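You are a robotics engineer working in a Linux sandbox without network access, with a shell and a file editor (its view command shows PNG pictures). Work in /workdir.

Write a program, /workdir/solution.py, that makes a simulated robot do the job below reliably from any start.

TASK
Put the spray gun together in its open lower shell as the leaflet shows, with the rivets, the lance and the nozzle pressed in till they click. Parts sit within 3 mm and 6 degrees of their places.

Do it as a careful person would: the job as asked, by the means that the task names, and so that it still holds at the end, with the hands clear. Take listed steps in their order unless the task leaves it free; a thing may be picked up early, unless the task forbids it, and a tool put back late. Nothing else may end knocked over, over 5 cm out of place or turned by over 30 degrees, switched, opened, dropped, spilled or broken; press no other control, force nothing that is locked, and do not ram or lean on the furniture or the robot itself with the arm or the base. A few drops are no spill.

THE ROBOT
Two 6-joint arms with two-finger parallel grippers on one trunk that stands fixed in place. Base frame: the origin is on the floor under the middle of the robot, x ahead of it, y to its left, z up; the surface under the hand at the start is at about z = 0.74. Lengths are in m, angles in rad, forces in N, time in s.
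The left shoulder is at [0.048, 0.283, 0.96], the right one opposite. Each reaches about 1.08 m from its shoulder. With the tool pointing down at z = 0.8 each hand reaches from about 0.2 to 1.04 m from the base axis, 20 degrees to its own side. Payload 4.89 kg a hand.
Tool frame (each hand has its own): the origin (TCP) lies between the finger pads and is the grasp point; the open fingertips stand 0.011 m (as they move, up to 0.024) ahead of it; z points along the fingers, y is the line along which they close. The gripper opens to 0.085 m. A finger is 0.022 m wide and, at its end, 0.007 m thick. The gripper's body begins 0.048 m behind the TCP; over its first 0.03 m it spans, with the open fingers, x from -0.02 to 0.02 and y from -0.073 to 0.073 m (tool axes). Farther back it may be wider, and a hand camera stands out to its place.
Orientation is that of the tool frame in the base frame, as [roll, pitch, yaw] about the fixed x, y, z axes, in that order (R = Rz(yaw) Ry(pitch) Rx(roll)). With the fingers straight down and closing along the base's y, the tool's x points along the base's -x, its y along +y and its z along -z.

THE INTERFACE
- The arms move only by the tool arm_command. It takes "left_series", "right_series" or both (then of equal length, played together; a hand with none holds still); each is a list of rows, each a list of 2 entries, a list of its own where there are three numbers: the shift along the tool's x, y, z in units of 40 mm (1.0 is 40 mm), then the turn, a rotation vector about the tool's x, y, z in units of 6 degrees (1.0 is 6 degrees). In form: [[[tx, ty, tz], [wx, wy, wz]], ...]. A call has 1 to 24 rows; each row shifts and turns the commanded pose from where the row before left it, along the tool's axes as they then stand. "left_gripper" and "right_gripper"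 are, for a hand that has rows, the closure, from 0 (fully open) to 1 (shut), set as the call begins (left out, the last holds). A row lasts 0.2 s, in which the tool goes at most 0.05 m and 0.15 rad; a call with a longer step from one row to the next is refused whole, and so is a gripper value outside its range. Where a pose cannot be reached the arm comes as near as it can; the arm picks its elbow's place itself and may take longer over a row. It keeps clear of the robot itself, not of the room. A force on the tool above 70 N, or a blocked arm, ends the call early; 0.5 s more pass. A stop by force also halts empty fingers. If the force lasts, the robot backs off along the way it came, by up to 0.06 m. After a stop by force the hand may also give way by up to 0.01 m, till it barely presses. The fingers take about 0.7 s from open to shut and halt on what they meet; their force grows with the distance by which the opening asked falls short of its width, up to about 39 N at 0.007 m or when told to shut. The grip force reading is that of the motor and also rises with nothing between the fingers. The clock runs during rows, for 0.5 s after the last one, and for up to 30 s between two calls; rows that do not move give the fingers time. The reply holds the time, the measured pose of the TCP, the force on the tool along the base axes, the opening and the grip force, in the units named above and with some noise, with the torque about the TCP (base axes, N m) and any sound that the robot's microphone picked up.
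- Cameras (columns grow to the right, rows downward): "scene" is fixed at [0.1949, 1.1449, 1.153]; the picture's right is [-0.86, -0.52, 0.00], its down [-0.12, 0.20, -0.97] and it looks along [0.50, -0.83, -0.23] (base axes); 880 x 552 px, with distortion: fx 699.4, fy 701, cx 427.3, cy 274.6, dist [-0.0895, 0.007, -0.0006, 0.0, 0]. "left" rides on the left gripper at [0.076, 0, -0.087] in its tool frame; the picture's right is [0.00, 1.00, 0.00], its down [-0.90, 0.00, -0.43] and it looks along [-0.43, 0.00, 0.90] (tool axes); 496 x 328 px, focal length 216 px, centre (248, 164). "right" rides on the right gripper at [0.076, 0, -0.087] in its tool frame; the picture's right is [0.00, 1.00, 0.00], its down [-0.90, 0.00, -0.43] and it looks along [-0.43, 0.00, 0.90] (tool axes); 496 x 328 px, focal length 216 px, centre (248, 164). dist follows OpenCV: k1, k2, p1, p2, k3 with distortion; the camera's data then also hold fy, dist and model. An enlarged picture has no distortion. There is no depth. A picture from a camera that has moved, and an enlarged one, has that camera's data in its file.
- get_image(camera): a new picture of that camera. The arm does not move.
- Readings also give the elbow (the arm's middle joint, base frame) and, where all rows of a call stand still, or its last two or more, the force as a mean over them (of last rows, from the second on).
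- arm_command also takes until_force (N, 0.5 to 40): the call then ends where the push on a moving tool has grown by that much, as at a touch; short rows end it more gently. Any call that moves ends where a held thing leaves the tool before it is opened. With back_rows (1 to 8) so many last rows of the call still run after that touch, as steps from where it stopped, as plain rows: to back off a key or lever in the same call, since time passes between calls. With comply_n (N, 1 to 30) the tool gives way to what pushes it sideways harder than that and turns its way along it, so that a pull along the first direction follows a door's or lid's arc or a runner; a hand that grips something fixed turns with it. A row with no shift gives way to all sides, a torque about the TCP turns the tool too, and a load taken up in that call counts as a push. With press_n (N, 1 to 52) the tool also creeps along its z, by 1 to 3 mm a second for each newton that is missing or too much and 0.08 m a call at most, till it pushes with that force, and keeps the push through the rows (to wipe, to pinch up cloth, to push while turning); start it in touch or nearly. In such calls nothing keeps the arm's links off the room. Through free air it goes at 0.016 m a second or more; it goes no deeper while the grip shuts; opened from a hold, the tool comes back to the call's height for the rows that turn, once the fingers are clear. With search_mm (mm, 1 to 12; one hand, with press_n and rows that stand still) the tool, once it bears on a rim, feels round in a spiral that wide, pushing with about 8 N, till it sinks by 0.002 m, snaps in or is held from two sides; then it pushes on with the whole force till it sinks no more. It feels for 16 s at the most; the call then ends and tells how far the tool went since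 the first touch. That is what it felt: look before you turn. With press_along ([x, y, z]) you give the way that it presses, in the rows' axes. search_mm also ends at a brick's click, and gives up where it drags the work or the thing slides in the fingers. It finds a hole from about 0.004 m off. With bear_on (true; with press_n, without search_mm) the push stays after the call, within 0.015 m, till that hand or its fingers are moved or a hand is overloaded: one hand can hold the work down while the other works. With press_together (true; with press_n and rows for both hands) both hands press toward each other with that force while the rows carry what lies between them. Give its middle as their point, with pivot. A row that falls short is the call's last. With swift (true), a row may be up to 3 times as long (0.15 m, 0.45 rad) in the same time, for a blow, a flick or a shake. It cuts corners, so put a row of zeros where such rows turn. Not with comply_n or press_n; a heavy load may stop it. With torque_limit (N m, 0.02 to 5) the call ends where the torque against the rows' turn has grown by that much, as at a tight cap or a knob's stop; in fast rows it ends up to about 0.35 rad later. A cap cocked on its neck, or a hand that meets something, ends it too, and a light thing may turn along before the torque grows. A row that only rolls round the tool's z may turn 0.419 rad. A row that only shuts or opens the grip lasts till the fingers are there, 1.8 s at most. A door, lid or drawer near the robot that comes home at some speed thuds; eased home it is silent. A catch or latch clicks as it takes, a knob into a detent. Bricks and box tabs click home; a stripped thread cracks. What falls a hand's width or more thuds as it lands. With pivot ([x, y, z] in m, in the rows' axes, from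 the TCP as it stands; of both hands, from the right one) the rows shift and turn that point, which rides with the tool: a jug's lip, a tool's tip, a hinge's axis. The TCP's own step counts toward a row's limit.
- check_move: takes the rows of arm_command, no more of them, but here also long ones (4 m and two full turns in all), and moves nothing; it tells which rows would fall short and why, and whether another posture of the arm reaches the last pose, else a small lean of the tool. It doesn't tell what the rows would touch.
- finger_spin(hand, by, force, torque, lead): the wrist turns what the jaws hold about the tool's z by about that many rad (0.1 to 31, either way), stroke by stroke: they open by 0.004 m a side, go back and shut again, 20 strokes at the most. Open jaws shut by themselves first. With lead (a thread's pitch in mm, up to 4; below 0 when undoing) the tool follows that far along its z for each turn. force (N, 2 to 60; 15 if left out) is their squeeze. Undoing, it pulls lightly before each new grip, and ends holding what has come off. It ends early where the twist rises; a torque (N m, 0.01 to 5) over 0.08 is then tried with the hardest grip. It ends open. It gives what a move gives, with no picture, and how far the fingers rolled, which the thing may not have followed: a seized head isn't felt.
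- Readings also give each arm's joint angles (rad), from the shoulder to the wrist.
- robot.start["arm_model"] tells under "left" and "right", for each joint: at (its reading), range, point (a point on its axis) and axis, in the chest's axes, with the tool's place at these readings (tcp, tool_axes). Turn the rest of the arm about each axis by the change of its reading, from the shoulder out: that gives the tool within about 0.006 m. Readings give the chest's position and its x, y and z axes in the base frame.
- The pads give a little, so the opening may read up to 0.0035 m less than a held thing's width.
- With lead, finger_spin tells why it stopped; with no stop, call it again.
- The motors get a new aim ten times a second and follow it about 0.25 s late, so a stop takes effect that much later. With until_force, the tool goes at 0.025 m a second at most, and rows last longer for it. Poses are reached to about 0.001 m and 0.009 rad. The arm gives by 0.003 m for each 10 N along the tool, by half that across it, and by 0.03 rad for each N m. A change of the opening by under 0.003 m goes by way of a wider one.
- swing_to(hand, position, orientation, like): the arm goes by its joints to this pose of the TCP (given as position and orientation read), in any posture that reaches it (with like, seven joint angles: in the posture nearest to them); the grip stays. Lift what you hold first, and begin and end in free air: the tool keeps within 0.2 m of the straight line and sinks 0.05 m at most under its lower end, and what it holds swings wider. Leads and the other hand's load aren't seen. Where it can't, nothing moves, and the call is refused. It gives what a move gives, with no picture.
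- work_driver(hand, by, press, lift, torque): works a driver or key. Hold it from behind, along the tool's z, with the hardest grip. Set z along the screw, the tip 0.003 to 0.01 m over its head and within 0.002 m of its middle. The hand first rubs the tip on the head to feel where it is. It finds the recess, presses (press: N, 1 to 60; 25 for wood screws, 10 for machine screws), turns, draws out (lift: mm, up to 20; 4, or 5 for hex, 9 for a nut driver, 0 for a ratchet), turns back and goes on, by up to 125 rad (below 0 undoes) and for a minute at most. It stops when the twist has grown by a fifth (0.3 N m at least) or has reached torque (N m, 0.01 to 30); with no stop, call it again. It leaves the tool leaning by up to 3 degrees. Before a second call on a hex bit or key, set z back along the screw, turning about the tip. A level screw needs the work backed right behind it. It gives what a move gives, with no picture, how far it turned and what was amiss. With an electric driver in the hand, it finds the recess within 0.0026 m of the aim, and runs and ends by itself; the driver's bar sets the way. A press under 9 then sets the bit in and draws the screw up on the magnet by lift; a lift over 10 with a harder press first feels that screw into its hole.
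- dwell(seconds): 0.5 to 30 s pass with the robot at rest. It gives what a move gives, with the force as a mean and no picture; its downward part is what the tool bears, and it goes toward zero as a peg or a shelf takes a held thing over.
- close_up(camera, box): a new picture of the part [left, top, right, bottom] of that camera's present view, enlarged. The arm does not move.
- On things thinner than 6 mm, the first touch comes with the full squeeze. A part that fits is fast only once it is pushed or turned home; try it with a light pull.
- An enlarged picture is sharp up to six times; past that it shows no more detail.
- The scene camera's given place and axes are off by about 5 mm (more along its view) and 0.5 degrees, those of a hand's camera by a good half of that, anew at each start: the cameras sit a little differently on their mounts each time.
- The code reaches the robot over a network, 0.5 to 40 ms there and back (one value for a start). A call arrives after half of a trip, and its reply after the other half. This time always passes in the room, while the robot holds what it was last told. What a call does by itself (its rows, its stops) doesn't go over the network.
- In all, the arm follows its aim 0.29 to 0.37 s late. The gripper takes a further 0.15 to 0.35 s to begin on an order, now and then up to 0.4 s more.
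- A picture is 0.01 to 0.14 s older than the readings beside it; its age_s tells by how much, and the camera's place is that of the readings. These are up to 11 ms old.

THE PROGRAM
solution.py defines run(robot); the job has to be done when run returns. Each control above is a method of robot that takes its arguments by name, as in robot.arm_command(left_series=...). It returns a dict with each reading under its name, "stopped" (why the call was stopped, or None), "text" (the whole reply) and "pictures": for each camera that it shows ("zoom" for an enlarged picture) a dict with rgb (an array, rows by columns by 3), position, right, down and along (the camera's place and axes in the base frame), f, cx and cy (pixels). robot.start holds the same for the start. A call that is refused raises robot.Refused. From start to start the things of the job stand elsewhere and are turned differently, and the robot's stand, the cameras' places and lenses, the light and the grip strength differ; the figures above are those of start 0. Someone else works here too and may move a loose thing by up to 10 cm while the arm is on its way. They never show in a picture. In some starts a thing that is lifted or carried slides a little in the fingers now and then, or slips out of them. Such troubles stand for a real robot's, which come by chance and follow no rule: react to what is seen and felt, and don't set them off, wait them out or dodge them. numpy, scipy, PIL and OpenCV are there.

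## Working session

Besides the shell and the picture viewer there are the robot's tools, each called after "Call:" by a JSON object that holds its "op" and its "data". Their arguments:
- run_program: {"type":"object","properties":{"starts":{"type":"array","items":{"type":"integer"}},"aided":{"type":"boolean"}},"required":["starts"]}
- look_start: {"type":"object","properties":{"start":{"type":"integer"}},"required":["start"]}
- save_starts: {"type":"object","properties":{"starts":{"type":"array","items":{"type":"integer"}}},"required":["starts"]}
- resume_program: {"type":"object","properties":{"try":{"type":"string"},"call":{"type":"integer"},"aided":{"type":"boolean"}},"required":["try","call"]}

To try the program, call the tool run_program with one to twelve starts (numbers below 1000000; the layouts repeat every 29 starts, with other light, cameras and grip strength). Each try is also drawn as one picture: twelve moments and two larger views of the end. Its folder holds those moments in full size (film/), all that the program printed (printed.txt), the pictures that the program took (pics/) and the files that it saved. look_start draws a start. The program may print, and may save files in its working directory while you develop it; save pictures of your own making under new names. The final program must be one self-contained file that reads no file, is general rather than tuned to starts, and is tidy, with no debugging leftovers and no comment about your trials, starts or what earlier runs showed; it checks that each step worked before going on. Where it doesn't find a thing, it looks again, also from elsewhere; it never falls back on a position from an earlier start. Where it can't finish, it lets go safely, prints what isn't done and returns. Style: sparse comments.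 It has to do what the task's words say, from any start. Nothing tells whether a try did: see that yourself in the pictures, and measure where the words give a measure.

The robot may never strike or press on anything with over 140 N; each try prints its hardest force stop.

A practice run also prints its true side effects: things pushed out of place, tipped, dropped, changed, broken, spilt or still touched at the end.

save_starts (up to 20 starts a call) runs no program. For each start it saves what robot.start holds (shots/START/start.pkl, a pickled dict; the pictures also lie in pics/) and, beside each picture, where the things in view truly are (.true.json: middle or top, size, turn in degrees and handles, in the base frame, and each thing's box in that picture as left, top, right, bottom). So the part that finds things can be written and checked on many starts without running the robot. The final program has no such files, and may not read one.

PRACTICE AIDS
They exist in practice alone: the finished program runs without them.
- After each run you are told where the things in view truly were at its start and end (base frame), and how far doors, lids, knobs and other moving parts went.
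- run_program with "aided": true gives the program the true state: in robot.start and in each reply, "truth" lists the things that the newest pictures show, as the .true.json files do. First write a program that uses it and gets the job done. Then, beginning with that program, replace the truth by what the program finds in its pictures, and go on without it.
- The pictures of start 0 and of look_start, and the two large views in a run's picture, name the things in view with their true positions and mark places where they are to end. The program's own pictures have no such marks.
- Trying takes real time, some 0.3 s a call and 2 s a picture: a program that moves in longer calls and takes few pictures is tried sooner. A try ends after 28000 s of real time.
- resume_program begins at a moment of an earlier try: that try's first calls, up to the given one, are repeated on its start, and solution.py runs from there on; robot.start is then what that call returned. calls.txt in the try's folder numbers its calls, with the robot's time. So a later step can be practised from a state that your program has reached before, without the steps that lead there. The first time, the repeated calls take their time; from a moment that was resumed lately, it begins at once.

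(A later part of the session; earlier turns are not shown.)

View /workdir/runs/047_start126/film.png

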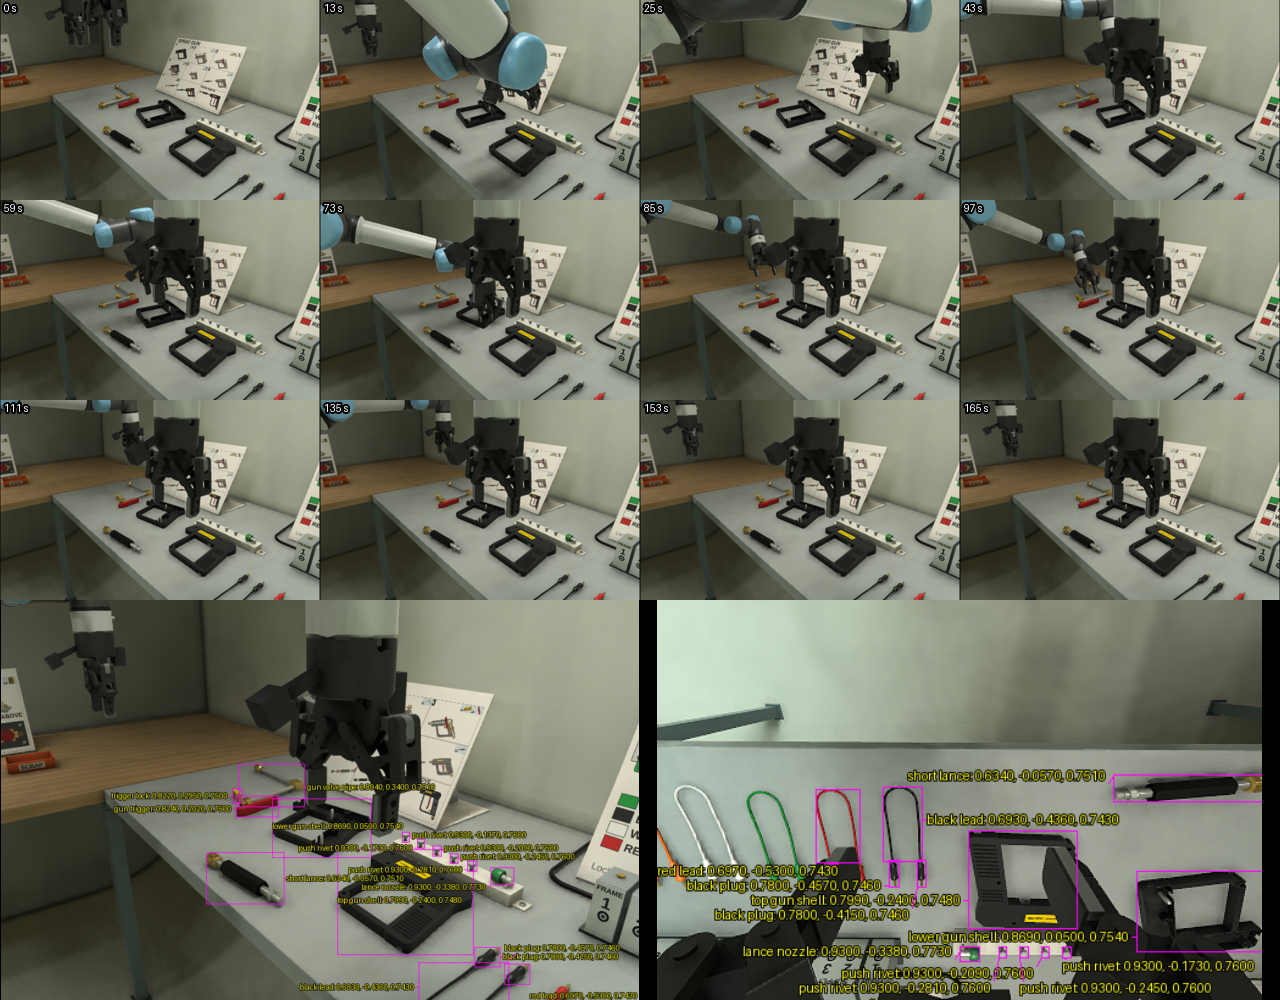

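```bash
cd /workdir; ls; wc -l dev/p*.py; cat dev/p0_head.py dev/p2_parts.py
```

```text
__pycache__
dev
dev_bak1
dev_bak2
fin.sh
lg.sh
lo.sh
mk.sh
pics
rs.py
runs
sh.py
shots
solution.py
start0
tab.py
    95 dev/p0_head.py
    92 dev/p1_shape.py
   124 dev/p2_parts.py
   232 dev/p3_fit.py
   181 dev/p4_find.py
   176 dev/p5_arm.py
   509 dev/p6_cell.py
   534 dev/p6_job.py
   309 dev/p6_old.py
   239 dev/p7_job.py
    13 dev/p8_run.py
  2504 total
"""Assembles the spray gun: pipe, trigger lock, trigger, top shell, five rivets, lance, nozzle.

Parts are found by colour and outline in the hand cameras' pictures, then measured by fitting
their edges. Poses are 4x4 matrices in metres; the parts' drawings are in millimetres.
"""
from contextlib import suppress
from functools import partial
from itertools import islice

import cv2
import numpy as np
from scipy.ndimage import maximum_filter1d
from scipy.spatial.transform import Rotation

MM = 0.001
DEG = np.pi / 180
UP = np.array([0.0, 0.0, 1.0])
inv = np.linalg.inv
norm = np.linalg.norm


# ---------------------------------------------------------------- geometry

def pose(position=(0, 0, 0), axes=None):
    T = np.eye(4)
    T[:3, 3] = position
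    if axes is not None:
        T[:3, :3] = axes
    return T


def turn(vector):
    return pose(axes=Rotation.from_rotvec(vector).as_matrix())


def shift(x=0.0, y=0.0, z=0.0):
    return pose((x, y, z))


def rx(a):
    return turn((a, 0, 0))


def ry(a):
    return turn((0, a, 0))


def rz(a):
    return turn((0, 0, a))


def from_twist(x):
    return pose(x[:3]) @ turn(x[3:])


def to_twist(T):
    return np.r_[T[:3, 3], Rotation.from_matrix(T[:3, :3]).as_rotvec()]


def apply(T, points):
    return np.asarray(points, float) @ T[:3, :3].T + T[:3, 3]


def unit(v):
    return np.asarray(v, float) / np.maximum(norm(v, axis=-1, keepdims=True), 1e-12)


def frame(position, z, x):
    """The pose with its z along z and its x as near to x as can be."""
    z = unit(z)
    y = unit(np.cross(z, x))
    return pose(position, np.column_stack([np.cross(y, z), y, z]))


def above(T, height):
    return shift(z=height) @ T


def heading(T):
    return np.arctan2(T[1, 0], T[0, 0])


def wrap(a):
    return (a + np.pi) % (2 * np.pi) - np.pi


def between(A, B, share):
    step = to_twist(inv(A) @ B)
    return A @ from_twist(share * step)


def gap(A, B):
    step = to_twist(inv(A) @ B)
    return norm(step[:3]), norm(step[3:])


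# The gun's frame: origin in the middle of the lower shell's underside, x toward the handle, y toward the top.
SHELL_HEIGHT = 16
OUTLINE = [(-106.4, 43.1), (-106.6, 80), (-104.8, 83.9), (-100.5, 85.9), (-10, 89.2), (68, 89.5), (71.3, 88.2),
           (84.2, 74.7), (85.8, 70.9), (81.4, 37.4), (107.2, -81), (105.9, -86.4), (101, -89.3), (65, -88.4),
           (-26.9, -88.7), (-30, -87.8), (-34.3, -83.5), (-38.1, -83.8), (-44.2, -81.4), (-47, -75.1), (-46.2, -72.1),
           (-49.9, -67.1), (-64.7, 37.1), (-100.6, 36.9), (-104.7, 38.7)]
GUARD = [(-54.8, 37.2), (34.5, 37.5), (60.5, -78.6), (-25.1, -79), (-29.3, -74.2), (-31, -69), (-36.1, -66.2),
         (-40.4, -63.7)]
HOLES = [(56.1, -7.5), (20.2, 79.1), (-38.1, -74.9), (-90.8, 76.6), (-69.6, 46.7)]
TRIGGER_PIN, LOCK_PIN = (4.4, 46.9), (70.3, -63.4)
TRIGGER_BAR = [(-4.9, -5), (-2.9, -31), (3.4, -62.6), (6.6, -87.4), (2.9, -98.8), (3.2, -102.5), (6, -105),
               (10, -105), (12.8, -102.1), (17.3, -88.2), (13.8, -61), (7.6, -29.7), (5.5, -4.2)]
PIPE_SEAT, LOCK_SEAT, TRIGGER_SEAT = (40.3, 61.8, 16), (70.7, -63.4, 5.5), (4.3, 47, 5.5)
PIPE_MOUTH, LANCE_MOUTH, LANCE_SHOULDER, NOZZLE_SHOULDER, PLUG_LENGTH = -177.7, -96, 79.8, 0.5, 15.5
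NOZZLE_CAP = [(-16.1, 8.9), (-13.1, 10.95), (-0.9, 10.95), (0.2, 9.9)]
RIVET_HEAD = [(-5.9, 5), (-4.6, 6.3), (0, 6.3)]
TIP_DOWN = rz(np.pi) @ ry(np.pi / 2)
RACK_RIVETS = [at_mm(x, 0, 30) for x in (-108, -72, -36, 0, 36)]
RACK_NOZZLE = at_mm(93, 0, 32.8)


def lower_shell():
    s = Shape().prism([OUTLINE, GUARD], 0, SHELL_HEIGHT, BLACK, foot=0.3)
    for x, y in HOLES:
        s.lathe([(SHELL_HEIGHT, 4.9), (20, 4.5)], BLACK, at_mm(x, y), 8, 0)
        s.patch(circle(x, y, 3.24, 16), 20, HOLE, weight=0.5)
    for x, y in (TRIGGER_PIN, LOCK_PIN):
        s.lathe([(SHELL_HEIGHT, 3), (26.6, 3), (28.1, 2)], STEEL, at_mm(x, y), 16)
    return s.done()


def top_shell(height=SHELL_HEIGHT):
    s = Shape().prism([OUTLINE, GUARD], 0, height, BLACK, foot=0.3)
    for x, y in HOLES:
        s.patch(circle(x, y, 3.24, 16), height, HOLE)
    return s.patch(box(-62.8, 3.4, 56.7, 73.9), height, YELLOW).done()


def lever(outline, height, stuff):
    s = Shape().prism([outline], 0, height, stuff, foot=0.5)
    return s.patch(circle(0, 0, 3.5, 16), height, HOLE, weight=0.5).done()


def trigger():
    return lever(arc(0, 0, 6.73, -20, 210, 12) + TRIGGER_BAR, 19.8, RED)


def lock():
    return lever(arc(0, 0, 6.73, -139, 139, 14) + arc(-32.8, 0, 4.43, 90, 270, 7), 19.2, YELLOW)


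def coupler(mouth):
    """The brass socket, with its mouth at this x and open toward -x."""
    profile = [(0, 9.2), (1.5, 10.67), (4, 11.25), (18, 11.25), (19, 10.37), (24.5, 10.37), (28, 6.5)]
    return Shape().lathe(profile, YELLOW, at_mm(mouth, 0) @ ALONG_X)


def pipe():
    s = coupler(PIPE_MOUTH).lathe([(PIPE_MOUTH + 28, 5.1), (0, 5.1)], STEEL, ALONG_X, weight=0.3)
    corners = [(31.2, 9.5), (2, 9.5), (2, -9.5), (31.2, -9.5)]
    s.loft([np.c_[sum((arc(x, y, r, 90 * k, 90 * k + 90, 3) for k, (x, y) in enumerate(corners)), []), [z] * 12]
            for z, r in ((-10.7, 0.6), (-9.3, 2), (9.3, 2), (10.7, 0.6))], YELLOW)
    inlet = at_mm(20.6, 0) @ rz(-77.77 * DEG) @ ALONG_X
    s.lathe([(9, 5.1), (159.7, 5.1)], STEEL, inlet, weight=0.3)
    s.lathe([(159.7, 11.2), (160.7, 12.7), (173.2, 12.7), (174.2, 11.2)], YELLOW, inlet @ rz(np.pi / 6), 6)
    return s.lathe([(174.2, 8.8), (183.4, 8.8), (184.4, 7.8)], YELLOW, inlet).done()


def lance():
    hexagon = ALONG_X @ rz(np.pi / 6)
    s = coupler(LANCE_MOUTH).lathe([(LANCE_MOUTH + 28, 6.2), (71.1, 6.2)], STEEL, ALONG_X, weight=0.3)
    s.lathe([(-49.2, 11.2), (-47.2, 13.2), (49.8, 13.2), (51.8, 11.2)], BLACK, hexagon, 6)
    s.lathe([(71.1, 8.7), (LANCE_SHOULDER, 8.7)], STEEL, hexagon, 6, 0.3)
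    return s.lathe([(LANCE_SHOULDER, 5.45), (93.6, 5.45), (95.1, 3.95)], STEEL, ALONG_X, weight=0.3).done()


def nozzle():
    s = Shape().lathe(NOZZLE_CAP, GREEN, ALONG_X)
    return s.lathe([(0.2, 5.5), (14.6, 5.5), (16.1, 4)], STEEL, ALONG_X, weight=0.3).done()


def rivet():
    return Shape().lathe(RIVET_HEAD, GREY, ALONG_X).lathe([(0, 2.8), (23.3, 2.8), (26, 1.6)], GREY, ALONG_X).done()


def rack(loaded):
    s = Shape().prism([box(-120, 120, -20, 20)], 0, 22, TABLE, weight=0.4, foot=0, lid=WHITE)
    for x in (-143.5, 120):
        s.prism([box(x, x + 23.5, -12, 12)], 0, 2.5, TABLE, weight=0.4, foot=0, lid=WHITE)
    if loaded:
        s.lathe(NOZZLE_CAP, GREEN, RACK_NOZZLE @ ALONG_X, weight=2)
        for place in RACK_RIVETS:
            s.lathe(RIVET_HEAD, GREY, place @ TIP_DOWN @ ALONG_X)
    return s.done()


def finger_shape(opening):
    """A little more than the fingers and their links hide, in the tool frame."""
    w, tip = opening / MM / 2, finger_reach(opening) / MM
    knuckle = np.interp(w, [0, 20, 43], [58, 68, 76])
    s = Shape().prism([box(-22, 22, -40, 40)], -70, -53, FINGER)
    for side in (1, -1):
        pad = [(w - 0.3, tip + 0.7), (w + 8, tip + 0.7), (w + 8, tip - 39), (w - 0.3, tip - 39)]
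        links = [(w + 7, tip - 6), (w + 13, tip - 14), (w + 15, tip - 37), (w + 32, tip - 48), (knuckle, -62),
                 (knuckle, -75), (14, -75), (w + 3, tip - 42)]
        for outline, half in ((pad, 11.5), (links, 12)):
            s.prism([np.array(outline) * (side, 1)], -half, half, FINGER, frame((0, 0, 0), (1, 0, 0), (0, 1, 0)))
    return s.done()


def finger_reach(opening):
    """How far the fingertips stand ahead of the TCP."""
    lean = np.arcsin(opening / 0.114 - np.sin(6 * DEG))
    return 0.024 - 0.057 * max(np.cos(6 * DEG) - np.cos(lean), 0)


def hand_boxes(opening):
    """The low and high corners of boxes round the fingers, their links, the body, the wrist and the camera."""
    w, tip = opening / MM / 2, finger_reach(opening) / MM
    boxes = [(-11, 11, w, w + 9, -60, tip), (-11, 11, -w - 9, -w, -60, tip),
             (-12, 12, w + 7, w + 14, -60, tip - 12), (-12, 12, -w - 14, -w - 7, -60, tip - 12),
             (-20, 20, -73, 73, -78, -35), (-40, 40, -40, 40, -280, -78), (54, 98, -22, 22, -109, -65)]
    return np.reshape(boxes, (-1, 3, 2)) * MM
```

```bash
cd /workdir; cat dev/p6_cell.py
```

```text
# ---------------------------------------------------------------- the work cell

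def spread(x, y, z, roll, pitch, yaw):
    return np.maximum([x * MM, y * MM, z * MM, roll * DEG, pitch * DEG, yaw * DEG], 1e-5)


FIXED = spread(0, 0, 0, 0, 0, 0)
FLAT = spread(10, 10, 0, 0, 0, 10)
FALLEN = spread(10, 10, 10, 5, 5, 10)
NUDGED = spread(2, 2, 0, 0, 0, 1)
SEATED = spread(3, 3, 0.1, 0.3, 0.3, 6)
IN_HAND = spread(1.5, 0.3, 1.5, 0.5, 3, 0.5)
COCKED = spread(3, 1.5, 3, 5, 6, 5)
SLIPPED = spread(6, 0.3, 6, 0.5, 12, 0.5)
NARROW = (4, 2, 1, 0.6, 0.6)
WIDE = (10, 5, 2.5, 1.2, 0.7)
WIDEST = (20, 12) + WIDE
EASE = 0.4
FRONT, BACK = 0.585, 0.955
DITHER = np.array([(0, 0), (0, 0), (0.7, 0.7), (-0.7, -0.7), (0.8, -0.8), (-0.8, 0.8), (0, 1.8), (0, -1.8)])


class Hold:
    """A tool pose in a part's frame (mm, degrees). The fingers close on a width; their tips lie beyond the point
    by tip, and to the camera's side of it by aside."""

    def __init__(self, point, yaw, width, tip, pitch=0, aside=0, roll=0):
        self.width = width * MM
        self.T = (at_mm(*point) @ rx(roll * DEG) @ rz(yaw * DEG) @ ry(-pitch * DEG) @ DOWN @ at_mm(aside, 0, tip)
                  @ shift(z=-finger_reach(self.width)))


def leaning(point, yaw, width, pitches):
    """Holds whose lowest fingertip corner is level with the point."""
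    return [Hold(point, yaw, width, -11 * abs(np.tan(pitch * DEG)), pitch) for pitch in pitches]


def both_ways(point, yaw, width):
    return [hold for side in (0, 180) for hold in leaning(point, yaw + side, width, (0, 15, -15, 30, -30))]


def all_round(point, yaw, width, tip):
    """Holds from all round one line of closing, with the pads' middle or one of their corners on the point."""
    return [Hold(point, yaw + side, width, depth, pitch, aside) for aside, depth in ((0, tip), (7, 3.2), (-7, 3.2))
            for side in (0, 180) for pitch in range(-180, 180, 10)]


def ball(x, y, z, radius):
    return (np.array([x, y, z]) + radius * np.r_[np.eye(3), -np.eye(3)]) * MM


class Part(Body):
    """holds: those by which its arm can fit it; spare: more that will do to shift it; turns: the ways it can lie;
    spots: what to enlarge; sure: the share of edges that proves it; seat: its pose in the gun, once it is in;
    failed: the holds that missed or lost it."""

    def __init__(self, name, shape, arm=None, holds=(), spare=(), turns=(np.eye(4),), spots=None, sure=0.5):
        super().__init__(shape, None)
        self.name, self.arm, self.holds, self.spare, self.sure = name, arm, list(holds), list(spare), sure
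        self.lies = [lying(shape, turned) for turned in turns]
        self.spots = [shape.corners] if spots is None else [ball(*spot) for spot in spots]
        self.seat = self.taken_from = None
        self.doubtful, self.failed = False, []

    def nearest_lie(self, T):
        return max(self.lies, key=lambda lie: lie[2, :3] @ T[2, :3])

    def laid_flat(self, T, table):
        lie = self.nearest_lie(T)
        return shift(*apply(T, self.shape.middle)[:2], table) @ rz(heading(T @ inv(lie))) @ lie


class Joint:
    """How a part goes into its seat in a host. clear: how far out it is lined up; near: how close counts as in;
    key: its leading point (all mm); behind: the part whose model the host stands in for."""

    def __init__(self, host, seat, clear, spots=None, host_spots=None, key=(0, 0, 0), near=2.5, way=(0, 0, -1),
                 behind=None):
        self.host, self.seat, self.spots, self.host_spots = host, seat, spots, host_spots
        self.clear, self.near, self.key = clear * MM, near * MM, np.array(key) * MM
        self.way, self.behind = np.array(way), behind


def viewpoint(arm, point, distance, yaw=0, lean=0, side=0):
    """A tool pose, leaning no more than it must, that has the point in the clear part of the picture."""
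    for extra in range(0, 45, 5):
        T = rz(yaw * DEG) @ ry(-(lean + extra) * DEG) @ DOWN
        T[:3, 3] = point - apply(T @ arm.lens.mount, distance * unit((0, -0.3, 1)) - (side, 0, 0))
        if arm.kinematics.ease(T) > EASE:
            break
    return T


def steep(tool):
    return tool[2, 2] < -np.cos(58 * DEG)


def effort(A, B):
    distance, angle = gap(A, B)
    return distance + 0.06 * angle


class Cell:
    """What is known of the table, and the ways to look at and handle the things on it."""

    def __init__(self, robot):
        self.robot, self.latest = robot, robot.start
        self.table, self.snaps = 0.74, 0
        left = self.left = Arm(self, 'left', (0.56, 0.36, 0.98))
        right = self.right = Arm(self, 'right', (0.58, -0.36, 0.98))
        quarters = [(-55, 60, 16, 55), (45, 55, 16, 50), (75, -45, 16, 50), (-20, -50, 16, 45)]
        self.gun = Part('lower shell', lower_shell(), left, leaning((71.5, -24, 5), 102.4, 45.5, (0, 10, 18, 25, 32)),
                        spots=quarters)
        self.top = Part('top shell', top_shell(), right, leaning((63.6, 12, 3), 102.4, 45.5, (0, 10, 18, 25)),
                        both_ways((63.6, 12, 3), 102.4, 45.5), spots=quarters)
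        self.pipe = Part('valve pipe', pipe(), left, leaning((19, 0, 1), 0, 23, (25, 30, 35)),
                         [Hold((3, 0, 1), yaw, 23, 0) for yaw in (0, 180)] + both_ways((-58, 0, -7), 0, 10.2),
                         spots=[(10, -5, 0, 30), (-155, 0, 0, 28), (56, -164, 0, 28)], sure=0.35)
        self.lock = Part('trigger lock', lock(), left,
                         leaning((-20, 0, 11), 180, 8.9, (0, -10, -20)) + leaning((-20, 0, 11), 0, 8.9, (0, 10, 20)),
                         both_ways((-15.3, 0, 6), 90, 44) + all_round((-15.3, 0, 11), 90, 44, 3) +
                         [Hold((-15.3, 0, 15), yaw, 44, 1.8, *lean) for yaw in (90, -90) for lean in ((-45, -8), (40, 8))] +
                         [Hold((-16, 0, 9.6), yaw, 19.2, 3, roll=roll) for yaw in (0, 180) for roll in (90, -90)],
                         [np.eye(4)] + [ry(-4 * DEG) @ rx(roll * DEG) for roll in (90, -90)])
        self.trigger = Part('trigger', trigger(), left, leaning((4.8, -45, 11), 100.9, 10.6, (0, 10, 18, 25)),
                            both_ways((4.8, -45, 11), 100.9, 10.6) + both_ways((10.3, -74, 11), 97.4, 10.6),
                            spots=[(2, -20, 12, 30), (8, -80, 12, 30)])
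        self.lance = Part('lance', lance(), right, [Hold((28, 0, 0), 180, 26.4, 7)], both_ways((0, 0, -7), 0, 26.4),
                          spots=[(-62, 0, 0, 36), (62, 0, 0, 36)], sure=0.4)
        self.nozzle = Part('nozzle', nozzle(), right, [Hold((-12.8, 0, 0), 180, 21.9, 6)],
                           all_round((-7, 0, 0), 0, 21.9, 6) + all_round((0, 0, 0), 90, 32.2, 6),
                           (np.eye(4), ry(-np.pi / 2)), sure=0.4)
        by_head = [Hold((-3, 0, 0), 180, 12.6, 4, lean - 90) for lean in (0, 8, 15, 22)]
        by_head += [Hold((-2.5, 0, 0), 180, 12.6, 3.2, lean - 90, 7) for lean in (32, 37, 42)]
        spare = all_round((-2.5, 0, 0), 0, 12.6, 4) + all_round((10, 0, 1), 90, 31.9, 2)
        self.rivets = [Part(f'rivet {i + 1}', rivet(), right, by_head, spare, (ry(8.3 * DEG), TIP_DOWN, ry(-np.pi / 2)),
                            sure=0.3) for i in range(5)]
        self.rack = Part('rivet rack', rack(True), right, spots=[(-70, 0, 20, 60), (70, 0, 20, 60)], sure=0.4)
        self.parts = [self.top, self.pipe, self.lock, self.trigger, self.lance, self.nozzle, *self.rivets, self.rack,
                      self.gun]

    def others(self, *but):
        for part in self.parts:
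            if part.seat is not None:
                part.T = self.gun.T @ part.seat
        return [part for part in self.parts if part.T is not None and part not in but]

    def partner(self, arm):
        return self.right if arm is self.left else self.left

    def make_way(self, arm):
        """Parks the other arm, unless it holds something."""
        other = self.partner(arm)
        if not other.load and gap(other.aim, other.park)[0] > 0.03:
            other.travel(other.park)

    def can_stand(self, arm, tool):
        """Whether the arm reaches this pose, well clear of the leaflet and of the other hand."""
        return (tool[0, 3] < BACK + 0.5 * (tool[2, 3] - self.table) and arm.kinematics.ease(tool) > 0.15
                and norm((tool - self.partner(arm).tool)[:2, 3]) > 0.19)

    # -------- seeing

    def close_ups(self, arm, part, spots=None):
        """Enlarged pictures of those of the part's spots that the camera can see."""
        views = []
        for spot in part.spots if spots is None else spots:
            points = apply(part.T, spot)
            seen = apply(inv(arm.tool @ arm.lens.mount), points)
            if ((abs(seen[:, :2]) * FOCAL < seen[:, 2:] * [WIDTH / 2, HEIGHT / 2]).all(1)).any():
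                views.append(arm.picture(points))
        return views

    def best_fit(self, views, part, trials, needed):
        """Fits the part from each (pose, freedom, reach) and takes the best pose, if that is good enough."""
        others = [other for other in self.others(part) if part is not self.gun or other.seat is None]
        fits = []
        for T, freedom, reach in trials:
            body = Body(part.shape, T)
            fits.append((fit(views, [(body, freedom)], others, reach)[0] - 0.05 * (freedom is FALLEN), body.T))
        score, T = max(fits, key=lambda entry: entry[0], default=(0, None))
        note('fit', part.name, [round(float(f[0]), 2) for f in fits], T is not None and fmt(T), T is not None and part.T is not None and tw(inv(part.T) @ T))
        if score > needed:
            part.T = T
        return score > needed

    def measure(self, arm, part, freedom=FLAT):
        """Refits the part from where the arm stands."""
        trials = [(part.T, freedom, reach) for reach in (NARROW, WIDE)]
        part.doubtful = not self.best_fit(self.close_ups(arm, part), part, trials, part.sure)
        if part.doubtful:
            raise Mishap(f'the {part.name} is not where it was')

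    def guesses(self, arm, part, point=None):
        """Likely poses on the table, in groups that lie close together. A rivet is sought only round the point."""
        others, groups = [other for other in self.others(part) if not other.doubtful], []
        if part in self.rivets:
            view, ground, needed = arm.picture(point + ball(0, 0, 0, 55)), Relief(others, self.table), 0.6
            found = [entry for lie in part.lies for entry in by_outline(view, part.shape, lie, ground, point, others)]
        else:
            view, needed = arm.picture(), 0.3
            found = [entry for lie in part.lies for entry in by_colour(view, part.shape, lie, self.table, others)]
        note('guesses', part.name, [(round(s, 2), fmt(T)) for s, T in found])
        for likeness, T in sorted(found, key=lambda entry: -entry[0]):
            if likeness > needed and apply(T, part.shape.middle)[0] < BACK + 0.08:
                if not groups or norm(apply(T, part.shape.middle) - apply(groups[-1][0], part.shape.middle)) > 0.02:
                    groups.append([])
                groups[-1].append(T)
        return groups

    def look_down(self, arm, place):
        station = shift(*place, self.table + 0.32) @ DOWN
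        if effort(arm.aim, station) > 0.01:
            arm.travel(station, opening=0.085)

    def find(self, arm, part, place, sure=None):
        """Finds a part that lies flat on the table, from over this place or else from elsewhere."""
        self.look_down(arm, place)
        for group in self.guesses(arm, part):
            middle = apply(group[0], part.shape.middle)
            view = arm.picture(middle + 1.1 * (apply(group[0], part.shape.corners) - middle))
            if self.best_fit([view], part, [(T, FLAT, WIDE) for T in group], sure or part.sure):
                return
        self.search(arm, part)

    def inspect(self, arm, part, poses):
        """Looks at a place from two sides and fits the part there: as posed, on the table and on top of things."""
        middle, radius = apply(poses[0], part.shape.middle), norm(np.ptp(part.shape.corners, axis=0)) / 2
        views, trials = [], []
        stations = [viewpoint(arm, middle, 0.17 + 0.7 * radius, side=side) for side in (-0.06, 0.06)]
        if not all(self.can_stand(arm, station) for station in stations):
            return False
        for station in stations:
            arm.travel(station, opening=0.085)
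            views.append(arm.picture(middle + ball(0, 0, 0, 20 + radius / MM)))
        ground = Relief(self.others(part), self.table)
        if part in (self.lock, self.trigger):
            for T in by_silhouette(views, part.shape, self.others(part)):
                trials += [(T, FALLEN, NARROW), (part.laid_flat(T, self.table), FLAT, WIDE)]
        for T in poses:
            dots = apply(T, part.shape.dots)
            lifts = [0] if part in (self.gun, self.rack) else [0, self.table - dots[:, 2].min(), ground.overlap(dots)]
            for lift in [lift for i, lift in enumerate(lifts) if all(abs(lift - other) > 0.002 for other in lifts[:i])]:
                trials += [(above(T, lift), FLAT, reach) for reach in (NARROW, WIDEST)]
                trials += [(above(T, lift), FALLEN, reach) for reach in (WIDE, WIDEST) if len(lifts) > 1]
        return self.best_fit(views, part, trials, part.sure + 0.1)

    def search(self, arm, part):
        """Finds a part again: where it last was, where it was taken from, or else further and further from there."""
        self.make_way(arm)
        last = arm.tool[:3, 3] if part.T is None else part.middle
        haunts = [T for T in (part.T, part.taken_from) if T is not None and norm((apply(T, part.shape.middle) - last)[:2]) < 0.04]
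        found = bool(haunts) and self.inspect(arm, part, haunts)
        step, distance = ((0.075, 0.11), 0.22) if part in self.rivets else ((0.14, 0.2), 0.36)
        points = [np.array([x, y, self.table]) for x in last[0] + step[0] * np.arange(-5, 6) if 0.56 < x < 1.02
                  for y in last[1] + step[1] * np.arange(-4, 5) if -0.55 < y < 0.6]
        for point in sorted(points, key=lambda point: norm(point - last)):
            station = viewpoint(arm, point, distance)
            if not found and self.can_stand(arm, station):
                arm.travel(station, opening=0.085)
                found = any(self.inspect(arm, part, group) for group in self.guesses(arm, part, point)[:2])
        if not found:
            raise Trouble(f'the {part.name} was not found')
        part.doubtful = False

    def calibrate(self, arm, shell, stations, height):
        """Finds how the camera sits on the hand from several views of a shell."""
        halves = [np.c_[box(-115, 115, y, y + 100), [16] * 4] * MM for y in (-95, -5)]
        arm.lens.mount, groups = CAMERA.copy(), []
        for yaw, lean in stations:
            arm.travel(viewpoint(arm, shell.middle, 0.26, yaw, lean))
            groups.append([arm.picture(apply(shell.T, half)) for half in halves])
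        others = self.others(shell)
        fit(sum(groups, []), [(shell, spread(10, 10, height, 0, 0, 5))], others, WIDE + (0.6,), [arm.lens])
        scores = [fit(group, [(shell, FIXED)], others, (0.7,))[0] for group in groups]
        note('calibrate', arm.name, np.round(scores, 2), fmt(shell.T), tw(inv(CAMERA) @ arm.lens.mount))
        if min(scores) < 0.55:
            arm.lens.mount = CAMERA.copy()
            raise Mishap(f'the views of the {shell.name} do not agree')

    def sight(self, arm, joint):
        """Measures the held part and its host in the same pictures."""
        part, host = arm.load, joint.host
        views = self.close_ups(arm, part, joint.spots) + self.close_ups(arm, host, joint.host_spots)
        others, fits = self.others(part, host, joint.behind), []
        for reach, in_hand, slack in ((NARROW, IN_HAND, 1), (WIDE, COCKED, 2), (WIDE, SLIPPED, 4)):
            held, resting = Body(part.shape, arm.held, arm.lens), Body(host.shape, host.T)
            scores = fit(views, [(held, in_hand), (resting, NUDGED * slack)], others, reach)
            note('sight', part.name, np.round(scores, 2), 'in hand', tw(held.T @ inv(arm.held)), 'host', tw(inv(host.T) @ resting.T))
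            fits.append((sum(scores) - 0.04 * len(fits), scores, held, resting))
        _, scores, held, resting = max(fits, key=lambda entry: entry[0])
        if scores[0] > 0.35:
            arm.held = inv(arm.tool) @ views[0].tool @ held.T
            part.T = arm.tool @ arm.held
        if scores[1] < 0.4:
            self.gun.doubtful = True
            raise Mishap(f'the {host.name} is not where it was')
        host.T = resting.T
        if scores[0] <= 0.35:
            raise Mishap(f'the {part.name} is not seen in the hand')

    def lies_in(self, part, seat):
        miss = norm(part.middle - apply(self.gun.T @ seat, part.shape.middle))
        return miss < 3 * MM and gap(self.gun.T @ seat, part.T)[1] < (30 if part in self.rivets else 4) * DEG

    def check_seat(self, arm, part, seat):
        """Makes sure that the part lies in this seat in the gun."""
        part.seat, part.T = None, self.gun.T @ seat
        views = self.close_ups(arm, part) + [arm.picture(apply(self.gun.T, self.gun.shape.corners))]
        scores = fit(views, [(part, SEATED), (self.gun, NUDGED)], self.others(part, self.gun), NARROW)
        note('seated', part.name, np.round(scores, 2), tw(inv(self.gun.T @ seat) @ part.T))
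        part.doubtful = scores[0] < part.sure or not self.lies_in(part, seat)
        if part.doubtful:
            self.gun.doubtful = scores[1] < 0.3
            raise Mishap(f'the {part.name} is not in its seat')
        part.seat = inv(self.gun.T) @ part.T

    # -------- handling

    def room(self, tool, opening, dots):
        """How near the hand comes to these points, the table, or the leaflet and chart that lean behind it."""
        boxes = hand_boxes(opening)
        p = apply(inv(tool), np.reshape(dots, (-1, 3)))[:, None]
        outside = np.maximum(boxes[..., 0] - p, p - boxes[..., 1])
        near = (norm(np.maximum(outside, 0), axis=2) + np.minimum(outside.max(2), 0)).min(initial=1)
        x, _, z = apply(above(tool, -self.table), [boxes[:, (0, 1, 2), k] for k in np.ndindex(2, 2, 2)]).T
        back = max(BACK + 0.02, tool[0, 3] + 0.04)
        return min(near, z.min() + 0.001, (back + 0.58 * z - x).min())

    def flaw(self, arm, hold, T, dots=()):
        """0 if the arm has ample reach and room for this hold on a part at this pose; over 1 if too little."""
        tool = T @ hold.T
        if not steep(tool):
            return 99
        cramped = max(0.002 - self.room(tool, hold.width + 0.008, dots), 0) / 0.0015
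        if cramped > 3:
            return cramped
        ease = min(arm.kinematics.ease(tool @ shift(z=-back)) for back in (0, 0.06))
        return cramped + max(EASE - ease, 0) / 0.2

    def clutter(self, *but):
        return np.concatenate([part.dots for part in self.others(*but)])

    def choose(self, part, goal):
        """The first of the part's holds that suits both here and at the goal, or else the least bad."""
        dots = self.clutter(part)
        flaws = [self.flaw(part.arm, hold, part.T, dots) + self.flaw(part.arm, hold, goal) for hold in part.holds]
        note('choose', part.name, np.round(flaws, 2))
        if min(flaws) > 3:
            part.doubtful = True
            raise Mishap(f'the {part.name} cannot be gripped as it lies')
        return part.holds[np.argmin([flaw + 0.3 * part.failed.count(hold) for flaw, hold in zip(flaws, part.holds)])]

    def take(self, arm, part, hold):
        """Grips the part where it lies."""
        part.seat = None
        arm.travel(part.T @ hold.T @ shift(z=-0.085), opening=0.085)
        self.measure(arm, part)
        target, dots = part.T @ hold.T, self.clutter(part)
        for opening in hold.width + np.array([0.016, 0.012, 0.008]):
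            if self.room(target, opening, dots) > 0.0018:
                break
        part.doubtful, part.taken_from = True, part.T
        part.failed.append(hold)
        arm.move(target @ shift(z=-0.03), step=0.02, opening=opening, rest=3)
        arm.settle(target @ shift(z=-0.03), 1.2 * MM, tries=2)
        if arm.move(arm.aim @ shift(z=0.03), step=0.005, until_force=5, rest=3):
            arm.move(above(arm.aim, 0.001), rest=2)
        elif gap(arm.tool, target)[0] > 0.002:
            arm.settle(target, 1.6 * MM, tries=4)
        if gap(arm.tool, target)[0] < 0.003:
            arm.grip(0)
            if abs(arm.opening - hold.width) < 0.003:
                off = to_twist(inv(arm.tool) @ target)
                note('off', tw(from_twist(off)))
                arm.load, arm.held, arm.span = part, from_twist(off * [1, 0, 1, 0, 1, 0]) @ inv(hold.T), arm.opening
                return
            arm.grip(opening)
        arm.move(target @ shift(z=-0.06))
        raise Mishap(f'the {part.name} was not gripped')

    def carry(self, arm, goal):
        """Takes the held part to this pose, low over whatever lies on the way."""
        part = arm.load
        relief = Relief(self.others(part), self.table + 0.012, 0.01)
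        points = np.r_[apply(arm.held, part.shape.dots), finger_shape(arm.span).dots]
        margin = np.outer(0.007 + 0.11 * norm(points, axis=1), UP)
        stops = waypoints([arm.aim, *arm.kinematics.route(arm.aim, goal @ inv(arm.held))], 0.015)
        lifts = maximum_filter1d([max(relief.overlap(apply(T, points) - margin), 0) for T in stops], 3)
        note('carry', part.name, np.round(lifts * 1000).astype(int).tolist())
        if lifts[0] > 0.003 and arm.move(above(stops[0], lifts[0]), step=0.005, until_force=15):
            raise Mishap(f'the {part.name} is caught')
        arm.reach(*map(above, stops[1:], lifts[1:]), stops[-1], step=0.02)

    def release(self, arm):
        if arm.load:
            arm.load.failed.clear()
        arm.grip(arm.opening + 0.008)
        arm.move(arm.aim @ shift(z=-0.025), step=0.008)
        arm.move(arm.aim @ shift(z=-0.05), step=0.02, opening=0.085, rest=4)

    def set_down(self, arm, place):
        ground = Relief(self.others(arm.load), self.table)
        height = max(ground.overlap(apply(place, arm.load.shape.dots)), 0) + 0.007
        self.carry(arm, above(place, height))
        arm.move(above(arm.aim, -height - 0.004), step=0.003, until_force=3)
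        self.release(arm)

    def free_places(self, part, lie, avoid):
        """Where the part could lie so on its own arm's side of the table, the nearest first."""
        ground, side = Relief([*self.others(part), *avoid], self.table, 0.025), 1 if part.arm is self.left else -1
        places = [shift(x, side * y, self.table) @ rz(yaw) @ lie for x in np.arange(0.6, 0.92, 0.02)
                  for y in np.arange(0.04, 0.36, 0.03) for yaw in np.arange(-180, 180, 15) * DEG]
        for place in sorted(places, key=lambda place: effort(part.T, place)):
            x, y, _ = (points := apply(place, part.shape.dots)).T
            if FRONT < x.min() and x.max() < BACK and y.min() > -0.39 and ground.height(points).max() < self.table + MM:
                yield place

    def ways_to_grip(self, part):
        """The arms and holds that can get at the part, the best first."""
        dots, arms = self.clutter(part), (part.arm, self.partner(part.arm))
        ways = [(self.flaw(arm, hold, part.T, dots) + 0.3 * k + (1 + (part.T @ hold.T)[2, 2]), arm, hold)
                for k, arm in enumerate(arms) for hold in part.spare + part.holds]
        ways.sort(key=lambda way: way[0] + part.failed.count(way[2]))
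        return [(arm, hold) for cost, arm, hold in ways if cost < 1.6]

    def put_aside(self, part, avoid=()):
        """Lays the part where its own arm can take it to fit it, or else, as it lies, where there is more room."""
        dots, ways = self.clutter(part), self.ways_to_grip(part)
        righting = [hold for hold in part.spare if steep(part.lies[0] @ hold.T)]
        for lie, next_holds in ((part.lies[0], part.holds), (part.nearest_lie(part.T), righting)):
            usable = [(arm, hold) for arm, hold in ways if steep(lie @ hold.T)]
            for place in islice(self.free_places(part, lie, avoid), 1500 if usable else 0):
                if any(self.flaw(part.arm, hold, place, dots) < 0.3 for hold in next_holds):
                    for arm, hold in usable:
                        if self.flaw(arm, hold, place, dots) < 0.5:
                            note('aside', part.name, arm.name, fmt(place), fmt(part.T @ hold.T), fmt(place @ hold.T))
                            self.take(arm, part, hold)
                            self.set_down(arm, place)
                            part.T = place
                            return self.measure(arm, part)
        note('no place aside', part.name, len(ways))

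    def make_ready(self, part):
        """If the part can't be taken as it lies, shifts the loose neighbours that hinder, or else the part itself."""
        def hindered(dots):
            return min(self.flaw(part.arm, hold, part.T, dots) for hold in part.holds) > 1

        if hindered(self.clutter(part)) and not hindered(()):
            for other in self.others(part, self.gun, self.rack, self.nozzle, *self.rivets):
                if other.seat is None and hindered(other.dots):
                    self.put_aside(other)
        for _ in range(2):
            if hindered(self.clutter(part)):
                self.put_aside(part)

    def insert(self, arm, joint):
        """Brings the held part in line with its seat and leads it in."""
        host = joint.host
        outside = shift(*-joint.way * joint.clear) @ joint.seat
        self.carry(arm, host.T @ outside)
        for across in DITHER:
            for _ in range(3):
                self.sight(arm, joint)
                hover = host.T @ at_mm(*np.insert(across, abs(joint.way).argmax(), 0)) @ outside
                miss, twist = gap(arm.load.T, hover)
                if miss < 3 * MM and twist < 2 * DEG:
                    break
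                self.carry(arm, hover)
            arm.settle(hover @ inv(arm.held), 0.5 * MM, apply(arm.held, joint.key))
            stroke = host.T[:3, :3] @ joint.way * (joint.clear + 0.002)
            arm.move(shift(*stroke) @ arm.aim, step=0.003, until_force=6, rest=2)
            rest = (host.T @ joint.seat - arm.load.T)[:3, 3] @ unit(stroke)
            note('in', arm.load.name, round(rest * 1000, 1), tw(inv(host.T @ joint.seat) @ arm.load.T))
            if rest < joint.near:
                return
            arm.move(hover @ inv(arm.held), step=0.005, rest=3)
        raise Mishap(f'the {arm.load.name} does not go in')

    def let_go(self):
        """Puts what the hands hold back, or else down where it is, and lifts them clear."""
        for arm in (self.right, self.left):
            if arm.load and arm.load is not self.gun:
                with suppress(Mishap):
                    self.set_down(arm, arm.load.taken_from)
            if arm.load:
                arm.move(above(arm.aim, min(self.table - arm.load.dots[:, 2].min(), 0)), step=0.003, until_force=5, rest=1)
                self.release(arm)
            elif arm.aim[2, 3] < self.table + 0.1:
                arm.move(above(arm.aim, 0.04), step=0.01)

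    def persist(self, action):
        """Runs a step; after a mishap it empties the hands, finds what is in doubt and begins the step anew."""
        for attempt in range(8):
            try:
                if attempt:
                    self.let_go()
                    for part in self.parts:
                        if part.doubtful:
                            self.search(self.arm_near(part), part)
                return action()
            except Mishap as mishap:
                print(f'{mishap}; trying again')
                note('MISHAP', mishap)
        raise Trouble('too much went wrong')

    def arm_near(self, part):
        return part.arm if abs(part.middle[1]) < 0.12 else self.left if part.middle[1] > 0 else self.right
```

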